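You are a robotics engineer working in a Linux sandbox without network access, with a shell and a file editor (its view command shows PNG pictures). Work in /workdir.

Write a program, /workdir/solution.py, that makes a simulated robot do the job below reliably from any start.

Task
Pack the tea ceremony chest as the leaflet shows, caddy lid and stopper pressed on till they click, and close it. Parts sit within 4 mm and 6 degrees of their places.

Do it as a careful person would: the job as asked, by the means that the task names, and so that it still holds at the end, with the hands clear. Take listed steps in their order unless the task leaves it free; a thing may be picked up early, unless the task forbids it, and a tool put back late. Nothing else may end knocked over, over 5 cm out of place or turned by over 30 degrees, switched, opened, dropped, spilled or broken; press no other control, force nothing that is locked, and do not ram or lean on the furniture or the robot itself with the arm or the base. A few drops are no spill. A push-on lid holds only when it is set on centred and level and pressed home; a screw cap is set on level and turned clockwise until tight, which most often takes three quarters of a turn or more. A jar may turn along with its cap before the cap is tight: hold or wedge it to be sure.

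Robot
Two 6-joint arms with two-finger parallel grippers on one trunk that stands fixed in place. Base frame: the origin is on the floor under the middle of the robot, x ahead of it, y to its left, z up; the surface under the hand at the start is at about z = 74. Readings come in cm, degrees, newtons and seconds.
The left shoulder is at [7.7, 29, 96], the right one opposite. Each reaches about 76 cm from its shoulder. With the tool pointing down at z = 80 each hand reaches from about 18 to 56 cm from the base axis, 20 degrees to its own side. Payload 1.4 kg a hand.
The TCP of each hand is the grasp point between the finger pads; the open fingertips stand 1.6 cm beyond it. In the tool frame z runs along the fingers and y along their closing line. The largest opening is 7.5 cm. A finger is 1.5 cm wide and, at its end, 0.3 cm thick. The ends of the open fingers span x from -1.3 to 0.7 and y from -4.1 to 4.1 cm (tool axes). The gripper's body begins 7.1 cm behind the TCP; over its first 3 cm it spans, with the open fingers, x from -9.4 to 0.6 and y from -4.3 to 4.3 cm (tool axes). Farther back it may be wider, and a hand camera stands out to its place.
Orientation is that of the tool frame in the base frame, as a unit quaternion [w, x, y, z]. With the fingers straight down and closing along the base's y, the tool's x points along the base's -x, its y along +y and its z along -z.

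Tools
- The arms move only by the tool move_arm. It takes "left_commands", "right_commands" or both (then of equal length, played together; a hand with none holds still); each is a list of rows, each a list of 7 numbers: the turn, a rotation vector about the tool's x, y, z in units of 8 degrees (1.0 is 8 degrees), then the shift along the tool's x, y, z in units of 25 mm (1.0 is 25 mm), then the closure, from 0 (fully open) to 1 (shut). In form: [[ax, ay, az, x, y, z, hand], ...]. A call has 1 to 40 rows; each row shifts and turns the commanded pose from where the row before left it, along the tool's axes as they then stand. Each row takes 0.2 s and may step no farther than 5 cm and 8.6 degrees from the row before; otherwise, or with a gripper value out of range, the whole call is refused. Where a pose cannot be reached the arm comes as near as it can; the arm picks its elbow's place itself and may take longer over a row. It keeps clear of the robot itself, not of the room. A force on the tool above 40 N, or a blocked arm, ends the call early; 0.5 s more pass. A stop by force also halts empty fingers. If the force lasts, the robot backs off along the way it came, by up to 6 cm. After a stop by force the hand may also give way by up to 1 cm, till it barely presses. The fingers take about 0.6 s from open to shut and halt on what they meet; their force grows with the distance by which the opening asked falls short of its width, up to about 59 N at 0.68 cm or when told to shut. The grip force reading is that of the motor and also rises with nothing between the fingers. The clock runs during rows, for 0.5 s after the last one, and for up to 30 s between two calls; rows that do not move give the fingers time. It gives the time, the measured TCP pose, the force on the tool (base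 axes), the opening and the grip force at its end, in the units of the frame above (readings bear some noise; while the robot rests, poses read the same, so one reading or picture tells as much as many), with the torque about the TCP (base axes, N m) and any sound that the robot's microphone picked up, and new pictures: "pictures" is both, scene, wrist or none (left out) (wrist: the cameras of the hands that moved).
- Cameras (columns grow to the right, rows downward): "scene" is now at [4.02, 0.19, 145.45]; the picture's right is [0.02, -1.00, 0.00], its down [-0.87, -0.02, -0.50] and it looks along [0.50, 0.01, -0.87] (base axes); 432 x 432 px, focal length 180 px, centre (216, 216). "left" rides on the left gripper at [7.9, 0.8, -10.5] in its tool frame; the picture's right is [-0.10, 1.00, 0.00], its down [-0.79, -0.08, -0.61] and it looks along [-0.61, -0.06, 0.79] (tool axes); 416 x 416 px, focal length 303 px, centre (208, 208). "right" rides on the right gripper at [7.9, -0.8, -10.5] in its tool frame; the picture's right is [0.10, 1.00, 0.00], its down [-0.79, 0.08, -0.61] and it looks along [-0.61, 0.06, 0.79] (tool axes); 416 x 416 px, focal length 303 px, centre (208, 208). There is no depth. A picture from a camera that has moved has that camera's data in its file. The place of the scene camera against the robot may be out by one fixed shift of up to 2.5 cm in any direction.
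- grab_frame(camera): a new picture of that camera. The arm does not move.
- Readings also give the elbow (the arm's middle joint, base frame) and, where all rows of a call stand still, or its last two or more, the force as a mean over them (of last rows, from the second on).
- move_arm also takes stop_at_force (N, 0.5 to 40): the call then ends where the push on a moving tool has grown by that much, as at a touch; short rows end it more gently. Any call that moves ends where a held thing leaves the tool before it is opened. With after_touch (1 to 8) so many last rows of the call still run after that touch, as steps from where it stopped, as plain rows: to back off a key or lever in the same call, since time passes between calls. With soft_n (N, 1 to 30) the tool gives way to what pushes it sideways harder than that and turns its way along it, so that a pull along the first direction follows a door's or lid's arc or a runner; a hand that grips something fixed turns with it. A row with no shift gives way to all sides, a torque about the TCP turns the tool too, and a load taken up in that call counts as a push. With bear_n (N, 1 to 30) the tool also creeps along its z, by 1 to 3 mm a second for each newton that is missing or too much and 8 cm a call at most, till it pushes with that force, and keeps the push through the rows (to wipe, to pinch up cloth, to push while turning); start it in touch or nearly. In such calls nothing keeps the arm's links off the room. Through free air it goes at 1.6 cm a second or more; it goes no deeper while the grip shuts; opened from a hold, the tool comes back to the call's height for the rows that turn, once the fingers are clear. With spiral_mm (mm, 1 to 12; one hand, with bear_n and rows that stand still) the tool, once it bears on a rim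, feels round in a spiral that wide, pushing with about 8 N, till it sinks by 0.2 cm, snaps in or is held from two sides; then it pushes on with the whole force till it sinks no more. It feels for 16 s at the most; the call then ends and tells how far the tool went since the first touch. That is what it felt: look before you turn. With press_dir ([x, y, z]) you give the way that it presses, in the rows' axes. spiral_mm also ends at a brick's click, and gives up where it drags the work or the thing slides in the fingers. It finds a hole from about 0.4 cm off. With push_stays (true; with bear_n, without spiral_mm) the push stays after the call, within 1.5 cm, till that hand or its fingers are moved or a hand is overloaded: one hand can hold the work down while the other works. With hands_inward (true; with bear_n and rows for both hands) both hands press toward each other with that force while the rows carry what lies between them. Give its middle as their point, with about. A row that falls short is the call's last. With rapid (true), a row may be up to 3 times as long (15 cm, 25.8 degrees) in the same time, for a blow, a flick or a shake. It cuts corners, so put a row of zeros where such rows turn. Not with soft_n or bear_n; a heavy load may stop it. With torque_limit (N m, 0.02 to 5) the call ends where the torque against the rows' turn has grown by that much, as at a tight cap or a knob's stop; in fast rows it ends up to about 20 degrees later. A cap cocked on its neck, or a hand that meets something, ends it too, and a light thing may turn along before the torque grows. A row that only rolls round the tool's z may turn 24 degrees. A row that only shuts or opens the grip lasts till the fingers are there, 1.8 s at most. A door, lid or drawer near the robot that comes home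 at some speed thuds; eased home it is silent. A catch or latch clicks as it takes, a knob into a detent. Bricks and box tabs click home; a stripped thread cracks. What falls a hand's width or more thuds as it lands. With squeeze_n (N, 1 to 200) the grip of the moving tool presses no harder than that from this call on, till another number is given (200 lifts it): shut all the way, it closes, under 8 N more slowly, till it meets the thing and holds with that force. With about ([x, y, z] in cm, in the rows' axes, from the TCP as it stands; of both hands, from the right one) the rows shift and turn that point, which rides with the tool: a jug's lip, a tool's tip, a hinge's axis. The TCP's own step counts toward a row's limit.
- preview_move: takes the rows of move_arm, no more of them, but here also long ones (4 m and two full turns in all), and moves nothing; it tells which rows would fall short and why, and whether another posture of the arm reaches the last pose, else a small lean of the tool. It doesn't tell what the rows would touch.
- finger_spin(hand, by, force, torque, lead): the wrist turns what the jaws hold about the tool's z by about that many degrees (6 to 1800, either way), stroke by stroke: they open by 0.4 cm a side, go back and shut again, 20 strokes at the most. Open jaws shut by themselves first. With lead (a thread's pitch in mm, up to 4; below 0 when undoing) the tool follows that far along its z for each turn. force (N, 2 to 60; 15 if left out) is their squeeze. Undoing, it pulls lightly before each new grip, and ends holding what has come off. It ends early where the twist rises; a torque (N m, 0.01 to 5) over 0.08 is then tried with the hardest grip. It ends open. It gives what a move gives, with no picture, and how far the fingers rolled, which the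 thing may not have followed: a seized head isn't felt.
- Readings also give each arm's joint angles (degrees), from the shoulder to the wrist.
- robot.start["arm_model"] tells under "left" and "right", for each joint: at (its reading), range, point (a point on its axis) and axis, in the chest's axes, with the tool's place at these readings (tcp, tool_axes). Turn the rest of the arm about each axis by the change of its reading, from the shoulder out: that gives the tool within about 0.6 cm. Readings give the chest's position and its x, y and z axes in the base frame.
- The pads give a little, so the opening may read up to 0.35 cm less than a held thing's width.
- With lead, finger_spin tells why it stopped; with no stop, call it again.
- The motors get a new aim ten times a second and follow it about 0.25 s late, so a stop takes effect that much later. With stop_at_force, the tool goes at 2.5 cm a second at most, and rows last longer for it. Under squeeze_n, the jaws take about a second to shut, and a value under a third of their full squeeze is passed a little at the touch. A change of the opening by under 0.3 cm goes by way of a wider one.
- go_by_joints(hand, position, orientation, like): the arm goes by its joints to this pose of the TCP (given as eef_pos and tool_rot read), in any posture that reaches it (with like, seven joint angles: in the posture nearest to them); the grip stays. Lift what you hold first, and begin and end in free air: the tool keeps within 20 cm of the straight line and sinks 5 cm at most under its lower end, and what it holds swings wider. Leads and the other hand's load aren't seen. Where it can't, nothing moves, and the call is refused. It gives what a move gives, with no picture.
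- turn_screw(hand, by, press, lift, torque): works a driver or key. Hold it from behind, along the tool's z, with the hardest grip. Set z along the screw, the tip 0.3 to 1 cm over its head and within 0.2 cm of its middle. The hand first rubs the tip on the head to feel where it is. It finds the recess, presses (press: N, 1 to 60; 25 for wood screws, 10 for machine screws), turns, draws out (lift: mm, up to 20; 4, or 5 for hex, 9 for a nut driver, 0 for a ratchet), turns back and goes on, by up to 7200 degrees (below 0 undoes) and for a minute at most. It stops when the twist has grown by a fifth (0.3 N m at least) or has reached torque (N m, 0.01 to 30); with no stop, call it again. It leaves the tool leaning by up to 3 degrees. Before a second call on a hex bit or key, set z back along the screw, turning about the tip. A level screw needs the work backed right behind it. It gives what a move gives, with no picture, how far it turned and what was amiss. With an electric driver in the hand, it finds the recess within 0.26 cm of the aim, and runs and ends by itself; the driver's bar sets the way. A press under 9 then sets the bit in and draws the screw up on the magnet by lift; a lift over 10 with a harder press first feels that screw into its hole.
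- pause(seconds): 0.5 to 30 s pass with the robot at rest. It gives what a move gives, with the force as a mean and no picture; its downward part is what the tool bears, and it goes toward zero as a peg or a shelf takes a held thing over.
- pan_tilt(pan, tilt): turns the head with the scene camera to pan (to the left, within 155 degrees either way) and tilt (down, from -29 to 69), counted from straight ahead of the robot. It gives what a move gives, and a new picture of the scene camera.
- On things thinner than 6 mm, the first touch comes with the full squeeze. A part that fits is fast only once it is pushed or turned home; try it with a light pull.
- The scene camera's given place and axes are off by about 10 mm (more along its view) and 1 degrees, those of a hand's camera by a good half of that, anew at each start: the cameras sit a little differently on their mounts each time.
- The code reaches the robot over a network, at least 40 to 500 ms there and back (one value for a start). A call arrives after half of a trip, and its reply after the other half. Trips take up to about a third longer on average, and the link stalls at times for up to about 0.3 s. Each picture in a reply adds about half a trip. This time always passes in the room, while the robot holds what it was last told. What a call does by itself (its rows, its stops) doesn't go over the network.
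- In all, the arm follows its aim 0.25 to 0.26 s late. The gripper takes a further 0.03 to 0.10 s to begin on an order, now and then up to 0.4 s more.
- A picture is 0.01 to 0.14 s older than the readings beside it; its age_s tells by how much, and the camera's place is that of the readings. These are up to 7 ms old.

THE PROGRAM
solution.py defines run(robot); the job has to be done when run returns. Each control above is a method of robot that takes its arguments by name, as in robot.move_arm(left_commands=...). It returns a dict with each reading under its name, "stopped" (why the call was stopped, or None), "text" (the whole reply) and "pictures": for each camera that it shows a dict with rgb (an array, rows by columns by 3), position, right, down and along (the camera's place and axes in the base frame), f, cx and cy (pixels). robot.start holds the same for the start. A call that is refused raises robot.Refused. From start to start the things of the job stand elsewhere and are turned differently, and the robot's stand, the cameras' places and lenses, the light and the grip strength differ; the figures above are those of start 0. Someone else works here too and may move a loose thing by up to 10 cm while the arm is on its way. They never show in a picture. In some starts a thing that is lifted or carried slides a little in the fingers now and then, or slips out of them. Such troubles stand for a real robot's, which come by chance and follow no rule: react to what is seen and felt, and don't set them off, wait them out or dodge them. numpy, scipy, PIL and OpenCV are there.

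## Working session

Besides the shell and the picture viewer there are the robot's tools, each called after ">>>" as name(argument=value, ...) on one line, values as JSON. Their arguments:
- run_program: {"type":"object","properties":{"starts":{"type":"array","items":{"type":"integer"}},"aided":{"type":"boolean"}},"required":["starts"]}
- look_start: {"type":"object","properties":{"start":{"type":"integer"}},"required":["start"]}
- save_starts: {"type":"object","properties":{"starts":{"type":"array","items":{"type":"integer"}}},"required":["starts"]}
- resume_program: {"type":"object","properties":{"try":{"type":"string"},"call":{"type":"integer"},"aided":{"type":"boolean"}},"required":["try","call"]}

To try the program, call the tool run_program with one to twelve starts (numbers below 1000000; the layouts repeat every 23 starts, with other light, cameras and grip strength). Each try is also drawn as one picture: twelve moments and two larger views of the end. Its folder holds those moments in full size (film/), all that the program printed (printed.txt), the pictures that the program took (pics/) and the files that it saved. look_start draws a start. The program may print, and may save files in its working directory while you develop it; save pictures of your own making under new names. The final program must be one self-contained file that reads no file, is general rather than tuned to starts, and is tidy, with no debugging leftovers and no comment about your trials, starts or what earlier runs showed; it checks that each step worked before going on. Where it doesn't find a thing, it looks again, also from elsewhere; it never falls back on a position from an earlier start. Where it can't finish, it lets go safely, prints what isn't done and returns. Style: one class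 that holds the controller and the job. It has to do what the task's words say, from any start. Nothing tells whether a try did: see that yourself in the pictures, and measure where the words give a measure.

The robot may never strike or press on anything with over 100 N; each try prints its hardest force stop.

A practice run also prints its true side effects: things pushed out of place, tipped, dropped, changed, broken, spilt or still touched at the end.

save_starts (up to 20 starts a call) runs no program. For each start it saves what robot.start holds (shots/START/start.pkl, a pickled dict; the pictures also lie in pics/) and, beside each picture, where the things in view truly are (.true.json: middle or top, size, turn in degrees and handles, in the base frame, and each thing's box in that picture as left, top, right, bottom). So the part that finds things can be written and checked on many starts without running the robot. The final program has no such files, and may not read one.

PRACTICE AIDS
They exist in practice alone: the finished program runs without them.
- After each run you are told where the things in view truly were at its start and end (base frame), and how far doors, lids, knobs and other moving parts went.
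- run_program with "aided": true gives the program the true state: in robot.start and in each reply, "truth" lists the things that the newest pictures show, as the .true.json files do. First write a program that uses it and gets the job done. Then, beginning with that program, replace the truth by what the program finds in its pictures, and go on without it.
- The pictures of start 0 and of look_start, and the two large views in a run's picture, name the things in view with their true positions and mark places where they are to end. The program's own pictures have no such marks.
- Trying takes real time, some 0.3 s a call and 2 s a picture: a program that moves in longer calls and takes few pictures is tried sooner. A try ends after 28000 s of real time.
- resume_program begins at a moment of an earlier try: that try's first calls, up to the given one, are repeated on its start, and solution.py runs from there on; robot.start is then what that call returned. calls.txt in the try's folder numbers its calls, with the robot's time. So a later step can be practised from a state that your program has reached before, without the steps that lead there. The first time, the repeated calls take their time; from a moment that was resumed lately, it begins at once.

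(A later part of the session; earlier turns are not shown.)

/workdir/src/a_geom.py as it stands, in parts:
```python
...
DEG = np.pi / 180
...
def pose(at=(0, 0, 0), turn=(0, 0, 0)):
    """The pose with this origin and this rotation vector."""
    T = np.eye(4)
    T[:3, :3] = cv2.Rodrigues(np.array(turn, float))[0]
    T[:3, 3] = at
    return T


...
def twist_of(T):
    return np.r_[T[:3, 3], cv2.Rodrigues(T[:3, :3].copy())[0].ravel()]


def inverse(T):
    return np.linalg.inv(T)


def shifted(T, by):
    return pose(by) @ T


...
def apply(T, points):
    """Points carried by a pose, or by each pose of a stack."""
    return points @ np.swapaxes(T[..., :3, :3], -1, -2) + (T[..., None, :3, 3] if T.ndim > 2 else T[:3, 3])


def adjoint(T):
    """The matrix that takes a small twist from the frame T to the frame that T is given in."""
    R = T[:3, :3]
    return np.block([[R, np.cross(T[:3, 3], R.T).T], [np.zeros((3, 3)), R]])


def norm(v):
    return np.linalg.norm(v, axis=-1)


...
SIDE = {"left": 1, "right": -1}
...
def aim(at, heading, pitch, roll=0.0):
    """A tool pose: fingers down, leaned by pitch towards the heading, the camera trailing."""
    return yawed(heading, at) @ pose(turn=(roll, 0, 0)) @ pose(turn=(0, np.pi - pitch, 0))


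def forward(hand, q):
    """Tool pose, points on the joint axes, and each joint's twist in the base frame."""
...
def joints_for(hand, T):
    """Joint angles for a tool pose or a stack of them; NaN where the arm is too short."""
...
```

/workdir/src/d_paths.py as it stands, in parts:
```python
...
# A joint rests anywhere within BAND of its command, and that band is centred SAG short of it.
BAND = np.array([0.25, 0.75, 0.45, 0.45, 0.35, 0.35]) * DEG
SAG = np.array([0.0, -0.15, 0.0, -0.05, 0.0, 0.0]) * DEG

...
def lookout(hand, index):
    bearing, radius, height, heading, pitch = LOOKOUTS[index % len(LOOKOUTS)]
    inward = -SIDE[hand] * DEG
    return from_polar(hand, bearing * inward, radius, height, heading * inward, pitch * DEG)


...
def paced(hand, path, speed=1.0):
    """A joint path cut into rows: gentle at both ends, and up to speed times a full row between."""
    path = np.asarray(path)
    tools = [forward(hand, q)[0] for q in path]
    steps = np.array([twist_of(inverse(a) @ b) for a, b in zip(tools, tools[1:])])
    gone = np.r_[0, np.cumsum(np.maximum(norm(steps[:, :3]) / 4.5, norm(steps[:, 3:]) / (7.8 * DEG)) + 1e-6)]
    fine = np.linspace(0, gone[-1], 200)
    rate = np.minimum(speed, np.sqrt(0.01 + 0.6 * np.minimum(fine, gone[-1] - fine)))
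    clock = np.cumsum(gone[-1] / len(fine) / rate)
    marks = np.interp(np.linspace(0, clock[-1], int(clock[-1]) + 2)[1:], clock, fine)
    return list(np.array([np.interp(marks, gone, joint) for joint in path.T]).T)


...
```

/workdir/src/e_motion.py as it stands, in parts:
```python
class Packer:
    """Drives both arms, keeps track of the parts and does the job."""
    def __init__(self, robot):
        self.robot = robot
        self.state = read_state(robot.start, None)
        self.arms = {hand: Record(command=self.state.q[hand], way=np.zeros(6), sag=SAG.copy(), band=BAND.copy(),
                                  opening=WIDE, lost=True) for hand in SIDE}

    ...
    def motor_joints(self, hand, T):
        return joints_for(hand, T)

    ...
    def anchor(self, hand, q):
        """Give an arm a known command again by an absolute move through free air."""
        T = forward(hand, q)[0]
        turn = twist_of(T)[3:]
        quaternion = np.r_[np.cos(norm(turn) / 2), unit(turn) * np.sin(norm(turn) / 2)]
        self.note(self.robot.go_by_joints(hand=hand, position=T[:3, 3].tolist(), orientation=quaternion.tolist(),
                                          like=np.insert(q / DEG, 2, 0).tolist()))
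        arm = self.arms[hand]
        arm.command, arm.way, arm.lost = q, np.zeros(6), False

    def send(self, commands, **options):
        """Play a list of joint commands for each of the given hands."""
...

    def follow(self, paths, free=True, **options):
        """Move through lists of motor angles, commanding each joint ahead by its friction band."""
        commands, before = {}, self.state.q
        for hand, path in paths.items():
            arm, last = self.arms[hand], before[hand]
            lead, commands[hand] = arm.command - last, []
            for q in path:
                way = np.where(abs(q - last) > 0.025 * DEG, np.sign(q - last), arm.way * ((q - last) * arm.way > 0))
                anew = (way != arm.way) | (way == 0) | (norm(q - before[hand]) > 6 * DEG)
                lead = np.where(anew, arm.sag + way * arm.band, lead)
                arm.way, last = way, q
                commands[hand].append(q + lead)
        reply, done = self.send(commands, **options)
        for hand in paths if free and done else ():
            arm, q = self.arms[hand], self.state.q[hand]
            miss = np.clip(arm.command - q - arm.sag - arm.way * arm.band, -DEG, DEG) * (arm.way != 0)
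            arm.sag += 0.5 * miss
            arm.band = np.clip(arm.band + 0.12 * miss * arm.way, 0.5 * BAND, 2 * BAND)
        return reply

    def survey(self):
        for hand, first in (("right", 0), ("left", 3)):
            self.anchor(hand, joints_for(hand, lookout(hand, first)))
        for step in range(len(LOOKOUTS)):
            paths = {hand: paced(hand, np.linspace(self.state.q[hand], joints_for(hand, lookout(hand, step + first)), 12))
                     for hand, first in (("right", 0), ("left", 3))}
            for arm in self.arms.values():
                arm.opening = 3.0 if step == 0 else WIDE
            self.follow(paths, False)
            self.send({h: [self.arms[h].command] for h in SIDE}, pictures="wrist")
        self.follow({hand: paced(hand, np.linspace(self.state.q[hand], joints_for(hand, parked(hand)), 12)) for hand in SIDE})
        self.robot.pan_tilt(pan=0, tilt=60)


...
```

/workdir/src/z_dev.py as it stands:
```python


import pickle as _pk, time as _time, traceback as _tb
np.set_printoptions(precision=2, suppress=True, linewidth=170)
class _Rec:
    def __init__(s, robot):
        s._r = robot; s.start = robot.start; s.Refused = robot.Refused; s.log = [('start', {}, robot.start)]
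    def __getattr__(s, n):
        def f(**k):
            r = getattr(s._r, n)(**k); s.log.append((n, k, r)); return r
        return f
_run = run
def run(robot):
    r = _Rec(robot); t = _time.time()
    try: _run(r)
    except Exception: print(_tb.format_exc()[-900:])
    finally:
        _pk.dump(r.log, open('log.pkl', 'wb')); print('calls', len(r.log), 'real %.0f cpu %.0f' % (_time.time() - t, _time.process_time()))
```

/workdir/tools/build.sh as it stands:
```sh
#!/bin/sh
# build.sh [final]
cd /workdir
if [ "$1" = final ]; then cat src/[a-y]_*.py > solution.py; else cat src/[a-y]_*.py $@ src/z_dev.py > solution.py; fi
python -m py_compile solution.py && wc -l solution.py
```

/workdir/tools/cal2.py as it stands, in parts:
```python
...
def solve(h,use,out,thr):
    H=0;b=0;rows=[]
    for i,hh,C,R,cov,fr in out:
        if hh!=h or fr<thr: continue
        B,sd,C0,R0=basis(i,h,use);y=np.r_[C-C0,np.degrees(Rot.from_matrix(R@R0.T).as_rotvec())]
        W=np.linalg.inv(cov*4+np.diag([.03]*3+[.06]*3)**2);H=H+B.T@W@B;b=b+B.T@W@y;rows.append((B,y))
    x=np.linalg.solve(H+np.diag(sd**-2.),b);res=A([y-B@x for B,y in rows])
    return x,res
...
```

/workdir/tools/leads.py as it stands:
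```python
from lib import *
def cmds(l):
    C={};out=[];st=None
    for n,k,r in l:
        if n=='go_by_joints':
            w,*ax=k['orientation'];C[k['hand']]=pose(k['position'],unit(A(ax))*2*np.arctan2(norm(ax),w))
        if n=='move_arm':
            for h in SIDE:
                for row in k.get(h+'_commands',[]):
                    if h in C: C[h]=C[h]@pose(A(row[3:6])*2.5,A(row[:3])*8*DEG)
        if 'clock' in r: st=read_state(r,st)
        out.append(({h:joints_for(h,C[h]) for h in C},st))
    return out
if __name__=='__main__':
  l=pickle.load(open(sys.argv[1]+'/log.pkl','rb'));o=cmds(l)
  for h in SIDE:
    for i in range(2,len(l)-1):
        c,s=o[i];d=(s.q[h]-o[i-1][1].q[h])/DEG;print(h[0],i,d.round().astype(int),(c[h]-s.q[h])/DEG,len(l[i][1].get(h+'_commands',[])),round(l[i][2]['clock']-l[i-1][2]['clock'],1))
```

```bash
cd /workdir && python - <<'E'
import re
s=open('src/d_paths.py').read()
s=s.replace('''    gone = np.r_[0, np.cumsum(np.maximum(norm(steps[:, :3]) / 4.5, norm(steps[:, 3:]) / (7.8 * DEG)) + 1e-6)]
''','''    turns = np.maximum(norm(steps[:, 3:]), 0.8 * abs(np.diff(path, axis=0)).max(1))
    gone = np.r_[0, np.cumsum(np.maximum(norm(steps[:, :3]) / 4.5, turns / (7.8 * DEG)) + 1e-6)]
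''').replace("np.sqrt(0.01 + 0.6 * np.minimum(fine, gone[-1] - fine))","np.sqrt(0.003 + np.minimum(0.6 * fine, 0.3 * (gone[-1] - fine)))")
s=s.replace("BAND = np.array([0.25, 0.75, 0.45, 0.45, 0.35, 0.35]) * DEG\nSAG = np.array([0.0, -0.15, 0.0, -0.05, 0.0, 0.0]) * DEG","BAND = np.array([0.22, 0.75, 0.45, 0.4, 0.35, 0.35]) * DEG")
s+='''def cheapest_step(effect, error, doubt):
    """The joint steps that mend most of an error, given that each joint that moves lands a little off.

    The columns of effect tell what each joint does; doubt holds its scatter going down and going up.
    """
    best, least = np.zeros(6), error @ error
    for choice in range(1, 64):
        moving = (choice >> np.arange(6)) % 2
        columns = effect * moving
        step = np.linalg.solve(columns.T @ columns + 100 * np.eye(6), columns.T @ error)
        cost = ((columns @ step - error) ** 2).sum() + ((columns * np.where(step < 0, *doubt)) ** 2).sum()
        if cost < least:
            best, least = step, cost
    return best


'''
open('src/d_paths.py','w').write(s)
s=open('src/e_motion.py').read()
a=s.index('    def follow');b=s.index('    def survey')
s=s[:a]+'''    def follow(self, paths, free=True, rest=0, **options):
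        """Move through lists of motor angles, commanding each joint ahead by its friction."""
        commands, ways, before = {}, {}, self.state.q
        for hand, path in paths.items():
            (down, up), way = self.arms[hand].leads, np.zeros(6)
            commands[hand] = []
            for q, step in zip(path, np.diff([before[hand], *path], axis=0)):
                way = np.where(abs(step) > 0.02 * DEG, np.sign(step), way * (step * way > 0))
                commands[hand].append(q + (up + down) / 2 + way * (up - down) / 2)
            commands[hand] += commands[hand][-1:] * rest
            ways[hand] = way
        reply, done = self.send(commands, **options)
        for hand in paths if free and done else ():
            self.learn_friction(hand, ways[hand], self.state.q[hand] - before[hand])
        return reply

    def learn_friction(self, hand, way, gone):
        """Note how far behind its command each joint came to rest."""
        arm = self.arms[hand]
        driven = np.array([way < 0, way > 0])
        miss = driven * (arm.command - self.state.q[hand] - arm.leads)
        if abs(gone).max() > 4 * DEG:
            arm.leads += 0.3 * (np.outer([-1, 1], BAND) - arm.leads) + 0.25 * np.clip(miss, -0.4 * DEG, 0.4 * DEG)
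            arm.doubt[:] = 0.2 * DEG
        else:
            arm.leads += miss
            arm.doubt[driven] = 0.07 * DEG

    def settle(self, hand, goal, point=(0, 0, 0), across=0.03, upright=0.1, angle=0.5 * DEG, tries=7, **options):
        """Creep up on a tool pose till a point of the tool is that close to where it belongs."""
        wanted = forward(hand, self.motor_joints(hand, goal))[0]
        scale = 1 / np.array([across, across, upright, angle, angle, angle])
        for _ in range(tries):
            q = self.state.q[hand]
            tool, _, twists = forward(hand, q)
            here = apply(tool, np.array(point))
            error = np.r_[apply(wanted, np.array(point)) - here, twist_of(wanted @ inverse(tool))[3:]] * scale
            step = cheapest_step(scale[:, None] * (adjoint(pose(-here)) @ twists), error, self.arms[hand].doubt)
            if norm(error) < 1.5 or not step.any():
                break
            self.follow({hand: [q + 0.7 * step, q + step]}, rest=1, **options)
        return error / scale, _

'''+s[b:]
s=s.replace("""way=np.zeros(6), sag=SAG.copy(), band=BAND.copy(),
                                  opening""","""leads=np.outer([-1, 1], BAND),
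                                  doubt=np.full((2, 6), 0.2 * DEG), opening""").replace("arm.command, arm.way, arm.lost = q, np.zeros(6), False","arm.command, arm.lost = q, False")
s=s.replace("self.anchor(hand, joints_for(hand, lookout(hand, first)))","self.anchor(hand, self.state.q[hand])")
s=s.replace("""            self.follow(paths, False)
            self.send({h: [self.arms[h].command] for h in SIDE}, pictures="wrist")""","""            self.follow(paths, pictures="wrist")""")
open('src/e_motion.py','w').write(s)
E
cat > old/x2.py <<'E'
def run(robot):
    P=Packer(robot);h='right';rng=np.random.default_rng(0);P.survey()
    c=[t['centre'] for n,k,r in robot.log for t in (r.get('truth') or []) if t['name']=='tea chest'][0]
    def go(T,**k): P.follow({h:paced(h,np.linspace(P.state.q[h],joints_for(h,T),12))},**k)
    o=[]
    for k in range(12):
        T=aim(np.array([c[0]-11,c[1]-6,89])+rng.uniform(-1,1,3),.5+rng.uniform(-.05,.05),.25)
        op=dict(pictures='wrist') if k<6 else {}
        if k==0: go(shifted(T,(-3,-3,6)))
        go(T,**op);e,n=P.settle(h,T,(0,0,3),**op);o.append('%d:%.2f'%(n,norm(e[:2])))
    print(*o)
E
tools/build.sh old/x2.py; python - <<'E'
import pickle
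l=pickle.load(open('/workdir/runs/014_start102/log.pkl','rb'));print(type(l[-1][2]['truth']),l[-1][2]['truth'][:1])
E
```

```text
688 solution.py
<class 'list'> [{'name': 'tea chest', 'centre': [53.0, 12.3, 79.3], 'size': [22.2, 15.0, 8.6], 'yaw': -90.0, 'tilt': 0, 'foot_top_z': [75.0, 83.6]}]
```

>>> run_program(starts=[117,118,121,127,129,132,135,137], aided=true)

```text
start 117: the program ran to its end; ended at 79 s after 25 calls; force stops 0; side effects: none; picture: runs/015_start117/film.png
truly, at the start (base frame, cm): tea chest middle [53.0, 2.0, 79.3], turned -90.0 degrees; matcha bowl middle [51.3, -17.5, 77.8], turned -90.0 degrees; purple pad middle [31.9, -27.4, 75.4], turned 138.0 degrees; red caddy middle [43.9, -31.4, 76.6], turned 148.0 degrees; black tube middle [59.1, -39.4, 76.5], turned 101.0 degrees; bamboo whisk middle [41.9, -24.7, 78.4], turned 21.0 degrees; blue sweets jar middle [55.7, -25.9, 77.5], turned 77.0 degrees; pink holder middle [32.0, 26.6, 77.0], turned -1.0 degrees; linen roll middle [28.5, -18.9, 78.0], turned 17.0 degrees; upper tier middle [53.0, 27.2, 76.6], turned -90.0 degrees; scoop case middle [38.5, 33.2, 75.8], turned 74.0 degrees; folded hand fan middle [25.6, 26.6, 74.9], turned 85.0 degrees; chest lid middle [35.0, 2.0, 76.3], turned -90.0 degrees; caddy lid middle [41.5, -39.4, 75.0], turned -33.0 degrees; straw stopper middle [35.8, -22.3, 76.1], turned -92.0 degrees; green work board middle [44.5, 2.0, 74.9], turned -90.0 degrees
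truly, at the end (base frame, cm): tea chest middle [53.0, 2.0, 79.3], turned -90.0 degrees; matcha bowl middle [51.3, -17.5, 77.8], turned -90.0 degrees; purple pad middle [31.9, -27.4, 75.4], turned 138.0 degrees; red caddy middle [43.9, -31.4, 76.6], turned 148.0 degrees; bamboo whisk middle [41.9, -24.7, 78.4], turned 21.0 degrees; blue sweets jar middle [55.7, -25.9, 77.5], turned 77.0 degrees; pink holder middle [32.0, 26.6, 77.0], turned -1.0 degrees; linen roll middle [28.5, -18.9, 78.0], turned 17.0 degrees; upper tier middle [53.0, 27.2, 76.6], turned -90.0 degrees; scoop case middle [38.5, 33.2, 75.8], turned 74.0 degrees; folded hand fan middle [25.6, 26.6, 74.9], turned 85.0 degrees; chest lid middle [35.0, 2.0, 76.3], turned -90.0 degrees; green work board middle [44.5, 2.0, 74.9], turned -90.0 degrees; tea ceremony chest leaflet middle [77.1, 9.4, 87.3], turned -89.0 degrees
Traceback (most recent call last):
  File "solution.py", line 685, in run
    try: _run(r)
         ~~~~^^^
  File "solution.py", line 669, in run
    go(T,**op);e,n=P.settle(h,T,(0,0,3),**op);o.append('%d:%.2f'%(n,norm(e[:2])))
                                                       ~~~~~~~~~^~~~~~~~~~~~~~~~
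TypeError: %d format: a real number is required, not numpy.ndarray

calls 26 real 80 cpu 1

start 118: the program ran to its end; ended at 66 s after 25 calls; force stops 0; side effects: none; picture: runs/015_start118/film.png
truly, at the start (base frame, cm): tea chest middle [53.0, 2.0, 79.3], turned -90.0 degrees; matcha bowl middle [51.3, -17.5, 77.8], turned -90.0 degrees; purple pad middle [52.0, -35.9, 75.1], turned -162.0 degrees; red caddy middle [40.8, -15.0, 76.6], turned -90.0 degrees; black tube middle [63.9, -24.5, 76.9], turned 168.0 degrees; bamboo whisk middle [42.4, -23.6, 78.4], turned 38.0 degrees; blue sweets jar middle [64.4, -34.0, 76.5], turned -64.0 degrees; pink holder middle [26.0, 24.4, 76.0], turned -152.0 degrees; linen roll middle [25.1, -29.2, 77.0], turned 155.0 degrees; upper tier middle [53.0, 27.2, 76.6], turned -90.0 degrees; scoop case middle [39.1, 35.3, 75.8], turned 83.0 degrees; folded hand fan middle [33.7, 37.8, 75.8], turned -91.0 degrees; chest lid middle [33.6, 2.8, 76.3], turned 90.0 degrees; caddy lid middle [29.6, -41.0, 75.0], turned -160.0 degrees; straw stopper middle [45.9, -40.9, 75.1], turned 151.0 degrees; green work board middle [44.5, 2.0, 74.9], turned -90.0 degrees
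truly, at the end (base frame, cm): tea chest middle [53.0, 2.0, 79.3], turned -90.0 degrees; matcha bowl middle [51.3, -17.5, 77.8], turned -90.0 degrees; purple pad middle [52.0, -35.9, 75.1], turned -162.0 degrees; red caddy middle [40.8, -15.0, 76.6], turned -90.0 degrees; bamboo whisk middle [42.4, -23.6, 78.4], turned 38.0 degrees; pink holder middle [26.0, 24.4, 76.0], turned -152.0 degrees; linen roll middle [25.1, -29.2, 77.0], turned 155.0 degrees; upper tier middle [53.0, 27.2, 76.6], turned -90.0 degrees; scoop case middle [39.1, 35.3, 75.8], turned 83.0 degrees; folded hand fan middle [33.7, 37.8, 75.8], turned -91.0 degrees; chest lid middle [33.6, 2.8, 76.3], turned 90.0 degrees; green work board middle [44.5, 2.0, 74.9], turned -90.0 degrees; tea ceremony chest leaflet middle [74.1, 9.7, 87.3], turned -87.0 degrees
Traceback (most recent call last):
  File "solution.py", line 685, in run
    try: _run(r)
         ~~~~^^^
  File "solution.py", line 669, in run
    go(T,**op);e,n=P.settle(h,T,(0,0,3),**op);o.append('%d:%.2f'%(n,norm(e[:2])))
                                                       ~~~~~~~~~^~~~~~~~~~~~~~~~
TypeError: %d format: a real number is required, not numpy.ndarray

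calls 26 real 77 cpu 1

start 121: the program ran to its end; ended at 67 s after 23 calls; force stops 0; side effects: none; picture: runs/015_start121/film.png
truly, at the start (base frame, cm): tea chest middle [58.0, -3.0, 79.3], turned -90.0 degrees; matcha bowl middle [45.0, -43.1, 76.8], turned -175.0 degrees; purple pad middle [74.7, -43.2, 74.4], turned -30.0 degrees; red caddy middle [32.8, -19.0, 76.6], turned -10.0 degrees; black tube middle [61.0, -36.6, 77.5], turned -28.0 degrees; bamboo whisk middle [56.6, -22.7, 78.4], turned 67.0 degrees; blue sweets jar middle [47.0, -18.3, 77.5], turned 131.0 degrees; pink holder middle [30.5, 23.5, 76.0], turned -127.0 degrees; linen roll middle [57.2, -43.4, 77.0], turned 148.0 degrees; upper tier middle [58.0, 22.2, 76.6], turned -90.0 degrees; scoop case middle [46.4, 27.4, 75.8], turned 85.0 degrees; folded hand fan middle [40.8, 18.3, 75.8], turned -80.0 degrees; chest lid middle [40.0, -3.0, 76.3], turned -90.0 degrees; caddy lid middle [45.8, -28.0, 76.0], turned -90.0 degrees; straw stopper middle [34.2, -25.0, 76.1], turned -85.0 degrees
truly, at the end (base frame, cm): tea chest middle [58.0, -3.0, 79.3], turned -90.0 degrees; red caddy middle [32.8, -19.0, 76.6], turned -10.0 degrees; black tube middle [61.0, -36.6, 77.5], turned -28.0 degrees; bamboo whisk middle [56.6, -22.7, 78.4], turned 67.0 degrees; blue sweets jar middle [47.0, -18.3, 77.5], turned 131.0 degrees; pink holder middle [30.5, 23.5, 76.0], turned -127.0 degrees; upper tier middle [58.0, 22.2, 76.6], turned -90.0 degrees; scoop case middle [46.4, 27.4, 75.8], turned 85.0 degrees; folded hand fan middle [40.8, 18.3, 75.8], turned -80.0 degrees; chest lid middle [40.0, -3.0, 76.3], turned -90.0 degrees; caddy lid middle [45.8, -28.0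, 76.0], turned -90.0 degrees; green work board middle [49.5, -3.0, 74.9], turned -90.0 degrees; tea ceremony chest leaflet middle [81.9, -7.5, 87.3], turned -83.0 degrees
Traceback (most recent call last):
  File "solution.py", line 685, in run
    try: _run(r)
         ~~~~^^^
  File "solution.py", line 669, in run
    go(T,**op);e,n=P.settle(h,T,(0,0,3),**op);o.append('%d:%.2f'%(n,norm(e[:2])))
                                                       ~~~~~~~~~^~~~~~~~~~~~~~~~
TypeError: %d format: a real number is required, not numpy.ndarray

calls 24 real 73 cpu 1

start 127: the program ran to its end; ended at 57 s after 19 calls; force stops 0; side effects: none; picture: runs/015_start127/film.png
truly, at the start (base frame, cm): tea chest middle [57.6, -13.8, 79.3], turned -91.0 degrees; matcha bowl middle [55.4, -33.3, 77.8], turned -91.0 degrees; red caddy middle [43.2, -31.7, 76.6], turned 175.0 degrees; black tube middle [70.4, -50.3, 76.0], turned -99.0 degrees; bamboo whisk middle [39.9, -56.9, 75.2], turned 164.0 degrees; blue sweets jar middle [47.6, -56.2, 76.5], turned 46.0 degrees; pink holder middle [31.4, 19.5, 76.0], turned -116.0 degrees; linen roll middle [34.9, -32.2, 78.0], turned 55.0 degrees; upper tier middle [58.3, 11.3, 76.6], turned -91.0 degrees; scoop case middle [46.6, 8.9, 75.8], turned -98.0 degrees; folded hand fan middle [38.3, 12.7, 75.8], turned -91.0 degrees; chest lid middle [39.6, -13.4, 76.3], turned -91.0 degrees; caddy lid middle [47.4, -44.0, 76.0], turned 125.0 degrees; straw stopper middle [35.2, -51.5, 75.1], turned 29.0 degrees; green work board middle [49.1, -13.6, 74.9], turned -91.0 degrees
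truly, at the end (base frame, cm): tea chest middle [57.6, -13.8, 79.3], turned -91.0 degrees; matcha bowl middle [55.4, -33.3, 77.8], turned -91.0 degrees; purple pad middle [59.8, -46.9, 75.4], turned -14.0 degrees; red caddy middle [43.2, -31.7, 76.6], turned 175.0 degrees; black tube middle [70.4, -50.3, 76.0], turned -99.0 degrees; pink holder middle [31.4, 19.5, 76.0], turned -116.0 degrees; linen roll middle [34.9, -32.2, 78.0], turned 55.0 degrees; upper tier middle [58.3, 11.3, 76.6], turned -91.0 degrees; scoop case middle [46.6, 8.9, 75.8], turned -98.0 degrees; folded hand fan middle [38.3, 12.7, 75.8], turned -91.0 degrees; chest lid middle [39.6, -13.4, 76.3], turned -91.0 degrees; caddy lid middle [47.4, -44.0, 76.0], turned 125.0 degrees; green work board middle [49.1, -13.6, 74.9], turned -91.0 degrees; tea ceremony chest leaflet middle [81.2, -14.9, 87.3], turned -96.0 degrees
Traceback (most recent call last):
  File "solution.py", line 685, in run
    try: _run(r)
         ~~~~^^^
  File "solution.py", line 669, in run
    go(T,**op);e,n=P.settle(h,T,(0,0,3),**op);o.append('%d:%.2f'%(n,norm(e[:2])))
                                                       ~~~~~~~~~^~~~~~~~~~~~~~~~
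TypeError: %d format: a real number is required, not numpy.ndarray

calls 20 real 64 cpu 1

start 129: the program ran to its end; ended at 80 s after 25 calls; force stops 0; side effects: none; picture: runs/015_start129/film.png
truly, at the start (base frame, cm): tea chest middle [58.0, -8.0, 79.3], turned -90.0 degrees; matcha bowl middle [56.3, -27.5, 77.8], turned -90.0 degrees; purple pad middle [32.9, -45.6, 75.2], turned -91.0 degrees; red caddy middle [45.8, -25.0, 76.6], turned -90.0 degrees; black tube middle [71.6, -43.6, 76.0], turned 91.0 degrees; bamboo whisk middle [32.6, -31.5, 78.4], turned -15.0 degrees; blue sweets jar middle [43.6, -32.9, 77.5], turned 4.0 degrees; pink holder middle [46.0, 8.0, 77.0], turned -90.0 degrees; linen roll middle [39.5, -49.4, 77.0], turned 101.0 degrees; upper tier middle [58.0, 17.2, 76.6], turned -90.0 degrees; scoop case middle [45.5, 19.5, 75.8], turned -90.0 degrees; folded hand fan middle [34.4, 30.1, 75.7], turned -107.0 degrees; chest lid middle [40.0, -8.0, 76.3], turned -90.0 degrees; caddy lid middle [64.1, -51.2, 75.0], turned -121.0 degrees; straw stopper middle [65.6, -36.1, 76.1], turned 39.0 degrees; green work board middle [49.5, -8.0, 74.9], turned -90.0 degrees
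truly, at the end (base frame, cm): tea chest middle [56.4, -10.6, 79.3], turned -91.0 degrees; matcha bowl middle [56.3, -27.5, 77.8], turned -90.0 degrees; red caddy middle [45.8, -25.0, 76.6], turned -90.0 degrees; black tube middle [71.6, -43.6, 76.0], turned 91.0 degrees; bamboo whisk middle [32.6, -31.5, 78.4], turned -15.0 degrees; blue sweets jar middle [43.6, -32.9, 77.5], turned 4.0 degrees; pink holder middle [46.0, 8.0, 77.0], turned -90.0 degrees; upper tier middle [58.0, 17.2, 76.6], turned -90.0 degrees; scoop case middle [45.5, 19.5, 75.8], turned -90.0 degrees; folded hand fan middle [34.4, 30.1, 75.7], turned -107.0 degrees; chest lid middle [40.0, -8.0, 76.3], turned -90.0 degrees; green work board middle [49.5, -8.0, 74.9], turned -90.0 degrees; tea ceremony chest leaflet middle [83.0, -12.7, 87.3], turned -97.0 degrees
Traceback (most recent call last):
  File "solution.py", line 685, in run
    try: _run(r)
         ~~~~^^^
  File "solution.py", line 669, in run
    go(T,**op);e,n=P.settle(h,T,(0,0,3),**op);o.append('%d:%.2f'%(n,norm(e[:2])))
                                                       ~~~~~~~~~^~~~~~~~~~~~~~~~
TypeError: %d format: a real number is required, not numpy.ndarray

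calls 26 real 82 cpu 1

start 132: the program ran to its end; ended at 71 s after 25 calls; force stops 0; side effects: none; picture: runs/015_start132/film.png
truly, at the start (base frame, cm): tea chest middle [58.0, 7.0, 79.3], turned -90.0 degrees; matcha bowl middle [56.3, -12.5, 77.8], turned -90.0 degrees; purple pad middle [63.8, -28.2, 75.4], turned -160.0 degrees; red caddy middle [45.0, -10.6, 76.6], turned 154.0 degrees; black tube middle [32.9, -22.2, 77.5], turned -1.0 degrees; bamboo whisk middle [61.4, -20.4, 78.4], turned 81.0 degrees; blue sweets jar middle [30.8, -11.3, 77.0], turned 82.0 degrees; pink holder middle [30.4, 36.5, 75.3], turned -88.0 degrees; linen roll middle [34.5, -33.7, 74.9], turned 0.0 degrees; upper tier middle [58.0, 32.2, 76.6], turned -90.0 degrees; scoop case middle [45.5, 34.5, 75.8], turned -90.0 degrees; folded hand fan middle [38.0, 33.0, 75.8], turned -90.0 degrees; chest lid middle [40.0, 7.0, 76.3], turned -90.0 degrees; caddy lid middle [39.0, -37.9, 75.0], turned 148.0 degrees; green work board middle [49.5, 7.0, 74.9], turned -90.0 degrees
truly, at the end (base frame, cm): tea chest middle [58.0, 7.0, 79.3], turned -90.0 degrees; matcha bowl middle [56.3, -12.5, 77.8], turned -90.0 degrees; red caddy middle [45.0, -10.6, 76.6], turned 154.0 degrees; black tube middle [32.9, -22.2, 77.5], turned -1.0 degrees; blue sweets jar middle [30.8, -11.3, 77.0], turned 82.0 degrees; pink holder middle [30.4, 36.5, 75.3], turned -88.0 degrees; upper tier middle [58.0, 32.2, 76.6], turned -90.0 degrees; scoop case middle [45.5, 34.5, 75.8], turned -90.0 degrees; folded hand fan middle [38.0, 33.0, 75.8], turned -90.0 degrees; chest lid middle [40.0, 7.0, 76.3], turned -90.0 degrees; green work board middle [49.5, 7.0, 74.9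], turned -90.0 degrees; tea ceremony chest leaflet middle [81.0, 0.5, 87.3], turned -86.0 degrees
Traceback (most recent call last):
  File "solution.py", line 685, in run
    try: _run(r)
         ~~~~^^^
  File "solution.py", line 669, in run
    go(T,**op);e,n=P.settle(h,T,(0,0,3),**op);o.append('%d:%.2f'%(n,norm(e[:2])))
                                                       ~~~~~~~~~^~~~~~~~~~~~~~~~
TypeError: %d format: a real number is required, not numpy.ndarray

calls 26 real 80 cpu 1

start 135: the program ran to its end; ended at 65 s after 25 calls; force stops 0; side effects: none; picture: runs/015_start135/film.png
truly, at the start (base frame, cm): tea chest middle [57.4, -2.6, 79.3], turned -90.0 degrees; matcha bowl middle [55.7, -22.1, 77.8], turned -90.0 degrees; purple pad middle [51.3, -33.3, 75.4], turned -76.0 degrees; red caddy middle [41.4, -20.8, 76.6], turned 110.0 degrees; black tube middle [37.8, -37.8, 77.5], turned -15.0 degrees; bamboo whisk middle [34.0, -17.7, 78.4], turned -176.0 degrees; blue sweets jar middle [69.8, -30.4, 75.8], turned -96.0 degrees; pink holder middle [33.0, 28.2, 77.0], turned 136.0 degrees; linen roll middle [51.3, -43.5, 74.9], turned -180.0 degrees; upper tier middle [57.4, 22.6, 76.6], turned -90.0 degrees; scoop case middle [45.7, 28.3, 75.8], turned -85.0 degrees; folded hand fan middle [41.4, 25.5, 75.8], turned -93.0 degrees; chest lid middle [39.4, -2.6, 76.3], turned -90.0 degrees; caddy lid middle [41.5, -46.8, 75.0], turned -89.0 degrees; straw stopper middle [34.1, -28.3, 76.1], turned 44.0 degrees; green work board middle [48.9, -2.6, 74.9], turned -90.0 degrees
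truly, at the end (base frame, cm): tea chest middle [55.2, -4.6, 79.3], turned -90.0 degrees; matcha bowl middle [55.7, -22.1, 77.8], turned -90.0 degrees; purple pad middle [51.3, -33.3, 75.4], turned -76.0 degrees; red caddy middle [41.4, -20.8, 76.6], turned 110.0 degrees; black tube middle [37.8, -37.8, 77.5], turned -15.0 degrees; bamboo whisk middle [34.0, -17.7, 78.4], turned -176.0 degrees; blue sweets jar middle [69.8, -30.4, 75.8], turned -96.0 degrees; pink holder middle [33.0, 28.2, 77.0], turned 136.0 degrees; upper tier middle [57.4, 22.6, 76.6], turned -90.0 degrees; scoop case middle [45.7, 28.3, 75.8], turned -85.0 degrees; folded hand fan middle [41.4, 25.5, 75.8], turned -93.0 degrees; chest lid middle [39.4, -2.6, 76.3], turned -90.0 degrees; green work board middle [48.9, -2.6, 74.9], turned -90.0 degrees; tea ceremony chest leaflet middle [83.2, -3.5, 87.3], turned -94.0 degrees
Traceback (most recent call last):
  File "solution.py", line 685, in run
    try: _run(r)
         ~~~~^^^
  File "solution.py", line 669, in run
    go(T,**op);e,n=P.settle(h,T,(0,0,3),**op);o.append('%d:%.2f'%(n,norm(e[:2])))
                                                       ~~~~~~~~~^~~~~~~~~~~~~~~~
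TypeError: %d format: a real number is required, not numpy.ndarray

calls 26 real 71 cpu 1

start 137: the program ran to its end; ended at 59 s after 18 calls; force stops 0; side effects: none; picture: runs/015_start137/film.png
truly, at the start (base frame, cm): tea chest middle [58.0, 7.0, 79.3], turned -90.0 degrees; matcha bowl middle [46.8, -12.6, 77.8], turned -79.0 degrees; red caddy middle [50.5, -22.1, 76.6], turned 101.0 degrees; black tube middle [57.1, -27.5, 77.5], turned -172.0 degrees; bamboo whisk middle [40.1, -31.7, 77.4], turned -148.0 degrees; blue sweets jar middle [33.3, -24.7, 77.5], turned -93.0 degrees; pink holder middle [46.0, 23.0, 77.0], turned -90.0 degrees; linen roll middle [66.0, -9.4, 78.0], turned 53.0 degrees; upper tier middle [58.0, 32.2, 76.6], turned -90.0 degrees; scoop case middle [45.5, 34.5, 75.8], turned -90.0 degrees; folded hand fan middle [38.1, 37.0, 75.8], turned -75.0 degrees; chest lid middle [40.0, 7.0, 76.3], turned -90.0 degrees; caddy lid middle [67.0, -21.9, 75.9], turned 169.0 degrees; straw stopper middle [38.3, -13.2, 76.1], turned 77.0 degrees; green work board middle [49.5, 7.0, 74.9], turned -90.0 degrees
truly, at the end (base frame, cm): tea chest middle [58.0, 7.0, 79.3], turned -90.0 degrees; matcha bowl middle [46.8, -12.6, 77.8], turned -79.0 degrees; blue sweets jar middle [33.3, -24.7, 77.5], turned -93.0 degrees; pink holder middle [46.0, 23.0, 77.0], turned -90.0 degrees; linen roll middle [66.0, -9.4, 78.0], turned 53.0 degrees; upper tier middle [58.0, 32.2, 76.6], turned -90.0 degrees; scoop case middle [45.5, 34.5, 75.8], turned -90.0 degrees; folded hand fan middle [38.1, 37.0, 75.8], turned -75.0 degrees; chest lid middle [40.0, 7.0, 76.3], turned -90.0 degrees; green work board middle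 [49.5, 7.0, 74.9], turned -90.0 degrees; tea ceremony chest leaflet middle [81.6, 14.3, 87.3], turned -92.0 degrees
Traceback (most recent call last):
  File "solution.py", line 685, in run
    try: _run(r)
         ~~~~^^^
  File "solution.py", line 669, in run
    go(T,**op);e,n=P.settle(h,T,(0,0,3),**op);o.append('%d:%.2f'%(n,norm(e[:2])))
                                                       ~~~~~~~~~^~~~~~~~~~~~~~~~
TypeError: %d format: a real number is required, not numpy.ndarray

calls 19 real 63 cpu 1
```

```bash
cd /workdir && sed -i 's/        for _ in range(tries):/        for count in range(tries):/; s/return error \/ scale, _/return error \/ scale, count/' src/e_motion.py && tools/build.sh old/x2.py && python - <<'E'
import pickle
for s in (129,135):
    l=pickle.load(open(f'/workdir/runs/015_start{s}/log.pkl','rb'));last=None
    for i,(n,k,r) in enumerate(l):
        c=[t['centre'] for t in r.get('truth') or [] if t['name']=='tea chest']
        if c and c!=last: print(s,i,n,r['clock'],c,'L',r['left_eef_pos'],'R',r['right_eef_pos']);last=c
E
```

```text
688 solution.py
129 0 start 0.0 [[58.0, -8.0, 79.3]] L [26.29, 7.08, 102.49] R [22.62, -50.06, 101.23]
129 18 move_arm 67.0 [[56.4, -10.6, 79.3]] L [17.3, 54.43, 96.58] R [46.97, -14.47, 88.17]
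135 0 start 0.0 [[57.4, -2.6, 79.3]] L [26.16, 8.03, 99.15] R [24.32, -48.56, 101.91]
135 18 move_arm 56.3 [[55.2, -4.6, 79.3]] L [17.68, 54.76, 96.38] R [46.59, -9.09, 88.07]
```

>>> run_program(starts=[116,119,120], aided=true)

```text
start 116: the program ran to its end; ended at 144 s after 89 calls; force stops 0; side effects: none; picture: runs/016_start116/film.png
truly, at the start (base frame, cm): tea chest middle [53.0, 2.0, 79.3], turned -90.0 degrees; matcha bowl middle [54.5, -22.0, 77.8], turned 12.0 degrees; purple pad middle [73.3, -24.2, 74.4], turned -113.0 degrees; red caddy middle [38.5, -16.0, 76.6], turned 174.0 degrees; black tube middle [59.0, -37.7, 76.5], turned 31.0 degrees; bamboo whisk middle [43.9, -41.2, 77.4], turned 89.0 degrees; blue sweets jar middle [44.3, -28.7, 77.5], turned 37.0 degrees; pink holder middle [30.7, 21.3, 77.0], turned 38.0 degrees; linen roll middle [31.7, -32.3, 78.0], turned 39.0 degrees; upper tier middle [53.0, 27.2, 76.6], turned -90.0 degrees; scoop case middle [40.5, 29.5, 75.8], turned -90.0 degrees; folded hand fan middle [31.9, 35.1, 75.8], turned -99.0 degrees; chest lid middle [35.0, 2.0, 76.3], turned -90.0 degrees; caddy lid middle [26.8, -15.2, 75.8], turned 152.0 degrees; straw stopper middle [26.1, -35.7, 75.1], turned 127.0 degrees; green work board middle [44.5, 2.0, 74.9], turned -90.0 degrees
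truly, at the end (base frame, cm): tea chest middle [53.0, 2.0, 79.3], turned -90.0 degrees; matcha bowl middle [54.5, -22.0, 77.8], turned 12.0 degrees; red caddy middle [38.5, -16.0, 76.6], turned 174.0 degrees; blue sweets jar middle [44.3, -28.7, 77.5], turned 37.0 degrees; pink holder middle [30.7, 21.3, 77.0], turned 38.0 degrees; upper tier middle [53.0, 27.2, 76.6], turned -90.0 degrees; scoop case middle [40.5, 29.5, 75.8], turned -90.0 degrees; folded hand fan middle [31.9, 35.1, 75.8], turned -99.0 degrees; chest lid middle [35.0, 2.0, 76.3], turned -90.0 degrees; caddy lid middle [26.8, -15.2, 75.8], turned 152.0 degrees; green work board middle [44.5, 2.0, 74.9], turned -90.0 degrees; tea ceremony chest leaflet middle [73.1, 4.9, 87.3], turned -89.0 degrees
6:0.06 4:0.05 6:0.05 4:0.02 6:0.09 2:0.03 6:0.02 6:0.19 4:0.05 6:0.08 3:0.03 1:0.02
calls 90 real 137 cpu 1

start 119: the program ran to its end; ended at 153 s after 75 calls; force stops 0; side effects: none; picture: runs/016_start119/film.png
truly, at the start (base frame, cm): tea chest middle [52.6, 4.6, 79.3], turned -88.0 degrees; matcha bowl middle [41.2, -40.4, 76.8], turned 0.0 degrees; purple pad middle [50.6, -25.0, 75.4], turned 70.0 degrees; red caddy middle [41.0, -12.7, 76.6], turned -88.0 degrees; black tube middle [33.2, -23.7, 77.5], turned -147.0 degrees; bamboo whisk middle [56.7, -14.9, 78.4], turned -71.0 degrees; blue sweets jar middle [48.7, -15.3, 77.5], turned -86.0 degrees; pink holder middle [25.1, 19.8, 76.0], turned -29.0 degrees; linen roll middle [57.6, -22.7, 78.0], turned -177.0 degrees; upper tier middle [51.8, 29.8, 76.6], turned -88.0 degrees; scoop case middle [39.2, 31.7, 75.8], turned -88.0 degrees; folded hand fan middle [35.4, 31.8, 75.8], turned 96.0 degrees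; chest lid middle [34.6, 4.1, 76.3], turned -88.0 degrees; caddy lid middle [62.5, -37.5, 75.0], turned -80.0 degrees; straw stopper middle [29.9, -30.8, 76.1], turned 174.0 degrees; green work board middle [44.1, 4.4, 74.9], turned -88.0 degrees
truly, at the end (base frame, cm): tea chest middle [52.6, 4.6, 79.3], turned -88.0 degrees; purple pad middle [50.6, -25.0, 75.4], turned 70.0 degrees; red caddy middle [41.0, -12.7, 76.6], turned -88.0 degrees; black tube middle [33.2, -23.7, 77.5], turned -147.0 degrees; bamboo whisk middle [56.7, -14.9, 78.4], turned -71.0 degrees; blue sweets jar middle [48.7, -15.3, 77.5], turned -86.0 degrees; pink holder middle [25.1, 19.8, 76.0], turned -29.0 degrees; upper tier middle [51.8, 29.8, 76.6], turned -88.0 degrees; scoop case middle [39.2, 31.7, 75.8], turned -88.0 degrees; folded hand fan middle [35.4, 31.8, 75.8], turned 96.0 degrees; chest lid middle [34.6, 4.1, 76.3], turned -88.0 degrees; green work board middle [44.1, 4.4, 74.9], turned -88.0 degrees; tea ceremony chest leaflet middle [76.7, -4.4, 87.3], turned -94.0 degrees
1:0.02 4:0.02 6:0.05 6:0.04 0:0.02 1:0.04 2:0.02 6:0.07 6:0.17 6:0.04 3:0.07 2:0.01
calls 76 real 132 cpu 1

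start 120: the program ran to its end; ended at 75 s after 25 calls; force stops 0; side effects: none; picture: runs/016_start120/film.png
truly, at the start (base frame, cm): tea chest middle [57.2, 9.5, 79.3], turned -89.0 degrees; matcha bowl middle [53.7, -9.0, 77.8], turned 8.0 degrees; purple pad middle [57.9, -26.5, 75.4], turned 12.0 degrees; red caddy middle [66.0, -40.5, 75.6], turned 48.0 degrees; black tube middle [48.6, -29.5, 77.0], turned -32.0 degrees; bamboo whisk middle [33.9, -26.0, 78.4], turned -164.0 degrees; blue sweets jar middle [39.5, -21.2, 77.5], turned 176.0 degrees; pink holder middle [32.0, 27.4, 77.0], turned -46.0 degrees; linen roll middle [54.0, -18.6, 78.0], turned -5.0 degrees; upper tier middle [56.6, 34.7, 76.6], turned -89.0 degrees; scoop case middle [44.1, 36.7, 75.8], turned -89.0 degrees; folded hand fan middle [36.6, 35.0, 75.8], turned -89.0 degrees; chest lid middle [39.2, 9.0, 76.3], turned -89.0 degrees; caddy lid middle [36.2, -34.2, 75.0], turned -140.0 degrees; green work board middle [48.7, 9.3, 74.9], turned -89.0 degrees
truly, at the end (base frame, cm): tea chest middle [57.2, 9.5, 79.3], turned -89.0 degrees; matcha bowl middle [53.7, -9.0, 77.8], turned 8.0 degrees; red caddy middle [66.0, -40.5, 75.6], turned 48.0 degrees; pink holder middle [32.0, 27.4, 77.0], turned -46.0 degrees; upper tier middle [56.6, 34.7, 76.6], turned -89.0 degrees; scoop case middle [44.1, 36.7, 75.8], turned -89.0 degrees; folded hand fan middle [36.6, 35.0, 75.8], turned -89.0 degrees; chest lid middle [39.2, 9.0, 76.3], turned -89.0 degrees; caddy lid middle [36.2, -34.2, 75.0], turned -140.0 degrees; green work board middle [48.7, 9.3, 74.9], turned -89.0 degrees; tea ceremony chest leaflet middle [80.0, 2.6, 87.3], turned -94.0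 degrees
Traceback (most recent call last):
  File "solution.py", line 685, in run
    try: _run(r)
         ~~~~^^^
  File "solution.py", line 669, in run
    go(T,**op);e,n=P.settle(h,T,(0,0,3),**op);o.append('%d:%.2f'%(n,norm(e[:2])))
    ~~^^^^^^^^
  File "solution.py", line 663, in go
    def go(T,**k): P.follow({h:paced(h,np.linspace(P.state.q[h],joints_for(h,T),12))},**k)
                               ~~~~~^^^^^^^^^^^^^^^^^^^^^^^^^^^^^^^^^^^^^^^^^^^^^^^^
  File "solution.py", line 523, in paced
    marks = np.interp(np.linspace(0, clock[-1], int(clock[-1]) + 2)[1:], clock, fine)
                                                ~~~^^^^^^^^^^^
ValueError: cannot convert float NaN to integer

calls 26 real 67 cpu 1
```

```bash
cd /workdir && cat > /tmp/g.py <<'E'
import sys;sys.path.insert(0,'/workdir/tools')
from leads import *
l=pickle.load(open('runs/016_start116/log.pkl','rb'));o=cmds(l);h='right'
for i in range(18,62):
    c,s=o[i];d=(s.q[h]-o[i-1][1].q[h])/DEG;pre=(c[h]-o[i-1][1].q[h])/DEG
    print(i,len(l[i][1]['right_commands']),' '.join('J%d %+.2f>%+.2f'%(j+1,pre[j],d[j]) for j in range(6) if abs(pre[j])>.2 or abs(d[j])>.12))
E
python /tmp/g.py
```

```text
18 6 J1 +1.32>+1.05 J2 +12.25>+11.44 J3 -4.86>-4.12 J4 -7.52>-7.04 J5 +0.66>+0.12 J6 +1.31>+0.89
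19 3 J3 -0.03>-0.18 J4 -0.76>+0.04 J6 -0.59>-0.20
20 3 J4 -0.95>-0.73
21 3 J4 +0.94>+0.30 J6 +0.63>+0.20
22 3 J4 +0.88>+0.10 J6 +0.68>+0.10
23 3 J4 +0.93>+0.54 J6 +0.73>+0.11
24 3 J4 -0.59>-0.36
25 3 J6 +0.92>+0.50
26 4 J1 +1.53>+1.32 J2 +3.08>+2.55 J3 -6.75>-6.56 J4 +4.32>+4.01 J5 -0.85>-0.41 J6 -4.05>-3.60
27 3 J4 +0.61>+0.16
28 3 J4 +0.61>+0.04 J6 +0.97>+0.50
29 3 J3 +0.02>+0.14 J4 +0.66>+0.05 J5 -0.74>-0.11 J6 -1.00>-0.40
30 3 J5 -0.78>-0.19
31 3 J1 +0.79>+0.55 J2 -2.00>-0.92 J3 +1.57>+1.22 J4 +0.69>+0.23 J5 +1.74>+1.08 J6 +4.79>+4.31
32 3 J2 -1.23>-0.25 J3 +0.00>+0.25 J4 -0.58>-0.28 J6 -1.14>-0.70
33 3 J2 -1.25>-0.22 J4 -0.49>-0.35 J6 +1.09>+0.80
34 3 J3 +0.00>+0.16 J6 -0.67>-0.41
35 3 J2 -1.18>-0.06 J4 +0.19>+0.13 J6 +0.54>+0.10
36 3 J2 -1.31>-0.35 J3 +0.00>+0.21 J4 +0.19>-0.21 J6 +1.02>+0.40
37 3 J6 +0.92>+0.40
38 3 J4 -0.26>-0.23 J6 -0.60>-0.40
39 3 J1 -2.41>-2.21 J2 -1.77>-0.92 J3 +2.06>+2.23 J4 -0.55>-0.46 J5 -0.98>-0.60 J6 -3.63>-3.10
40 3 J2 -1.10>-0.09 J3 -0.30>+0.07 J4 -0.70>-0.13 J6 -1.05>-0.60
41 3 J2 -1.19>-0.23 J3 -0.30>+0.08 J4 -1.12>-0.91 J6 +0.63>+0.20
42 3 J2 -1.13>-0.30 J3 +0.13>+0.24 J6 -0.87>-0.60
43 3 J1 -0.32>-0.08 J6 +1.10>+0.60
44 3 J1 +1.27>+0.99 J2 +3.14>+2.20 J3 -2.35>-1.32 J4 +0.61>+0.28 J5 -0.51>-0.20 J6 -0.54>-0.10
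45 3 J2 -0.93>-0.15 J3 -0.54>-0.22 J4 -0.94>-0.79 J5 +0.07>+0.20 J6 +0.03>+0.20
46 3 J2 +1.11>+0.26 J3 -0.54>-0.18 J4 +0.58>+0.28 J5 -0.58>-0.18 J6 -0.84>-0.50
47 3 J3 -0.54>-0.21 J4 +0.44>+0.22 J5 -0.62>-0.12
48 3 J2 +1.03>+0.11 J3 -0.54>-0.02 J4 +0.34>-0.03 J5 -0.70>-0.01
49 3 J3 -0.54>-0.28 J4 +0.56>+0.20 J5 -0.85>-0.18
50 3 J2 +1.13>+0.30 J3 -0.54>-0.08 J4 +0.59>+0.12 J6 +0.68>+0.20
51 3 J3 -0.54>-0.02 J4 +0.62>-0.00 J5 -0.81>-0.38 J6 -0.58>-0.11
52 4 J1 +0.90>+0.68 J2 -5.75>-4.64 J3 +6.35>+5.95 J4 -1.61>-1.13 J5 +0.86>+0.37 J6 -1.41>-1.09
53 3 J3 -0.33>-0.04 J6 -0.74>-0.00
54 3 J3 -0.33>-0.01 J6 -1.24>-0.60
55 3 J1 -0.61>-0.35 J2 +3.21>+2.56 J3 -6.37>-5.63 J4 +3.35>+2.49 J5 -0.83>-0.32 J6 -2.06>-1.50
56 3 J3 -0.21>-0.01 J4 +0.96>+0.12 J6 +0.65>+0.40
57 3 J3 -0.21>-0.02 J4 +1.12>+0.17 J6 -0.74>-0.20
58 3 J3 -0.21>+0.00 J4 +1.08>+0.50 J6 -1.01>-0.29
59 3 J3 -0.21>+0.01 J4 -0.72>-0.60 J6 -1.09>-0.70
60 3 J3 -0.21>+0.03 J4 +0.78>+0.16 J5 +0.76>+0.31 J6 +1.24>+0.80
61 3 J3 -0.21>-0.01 J4 +0.25>-0.01 J5 +0.63>+0.28 J6 +0.65>+0.10
```

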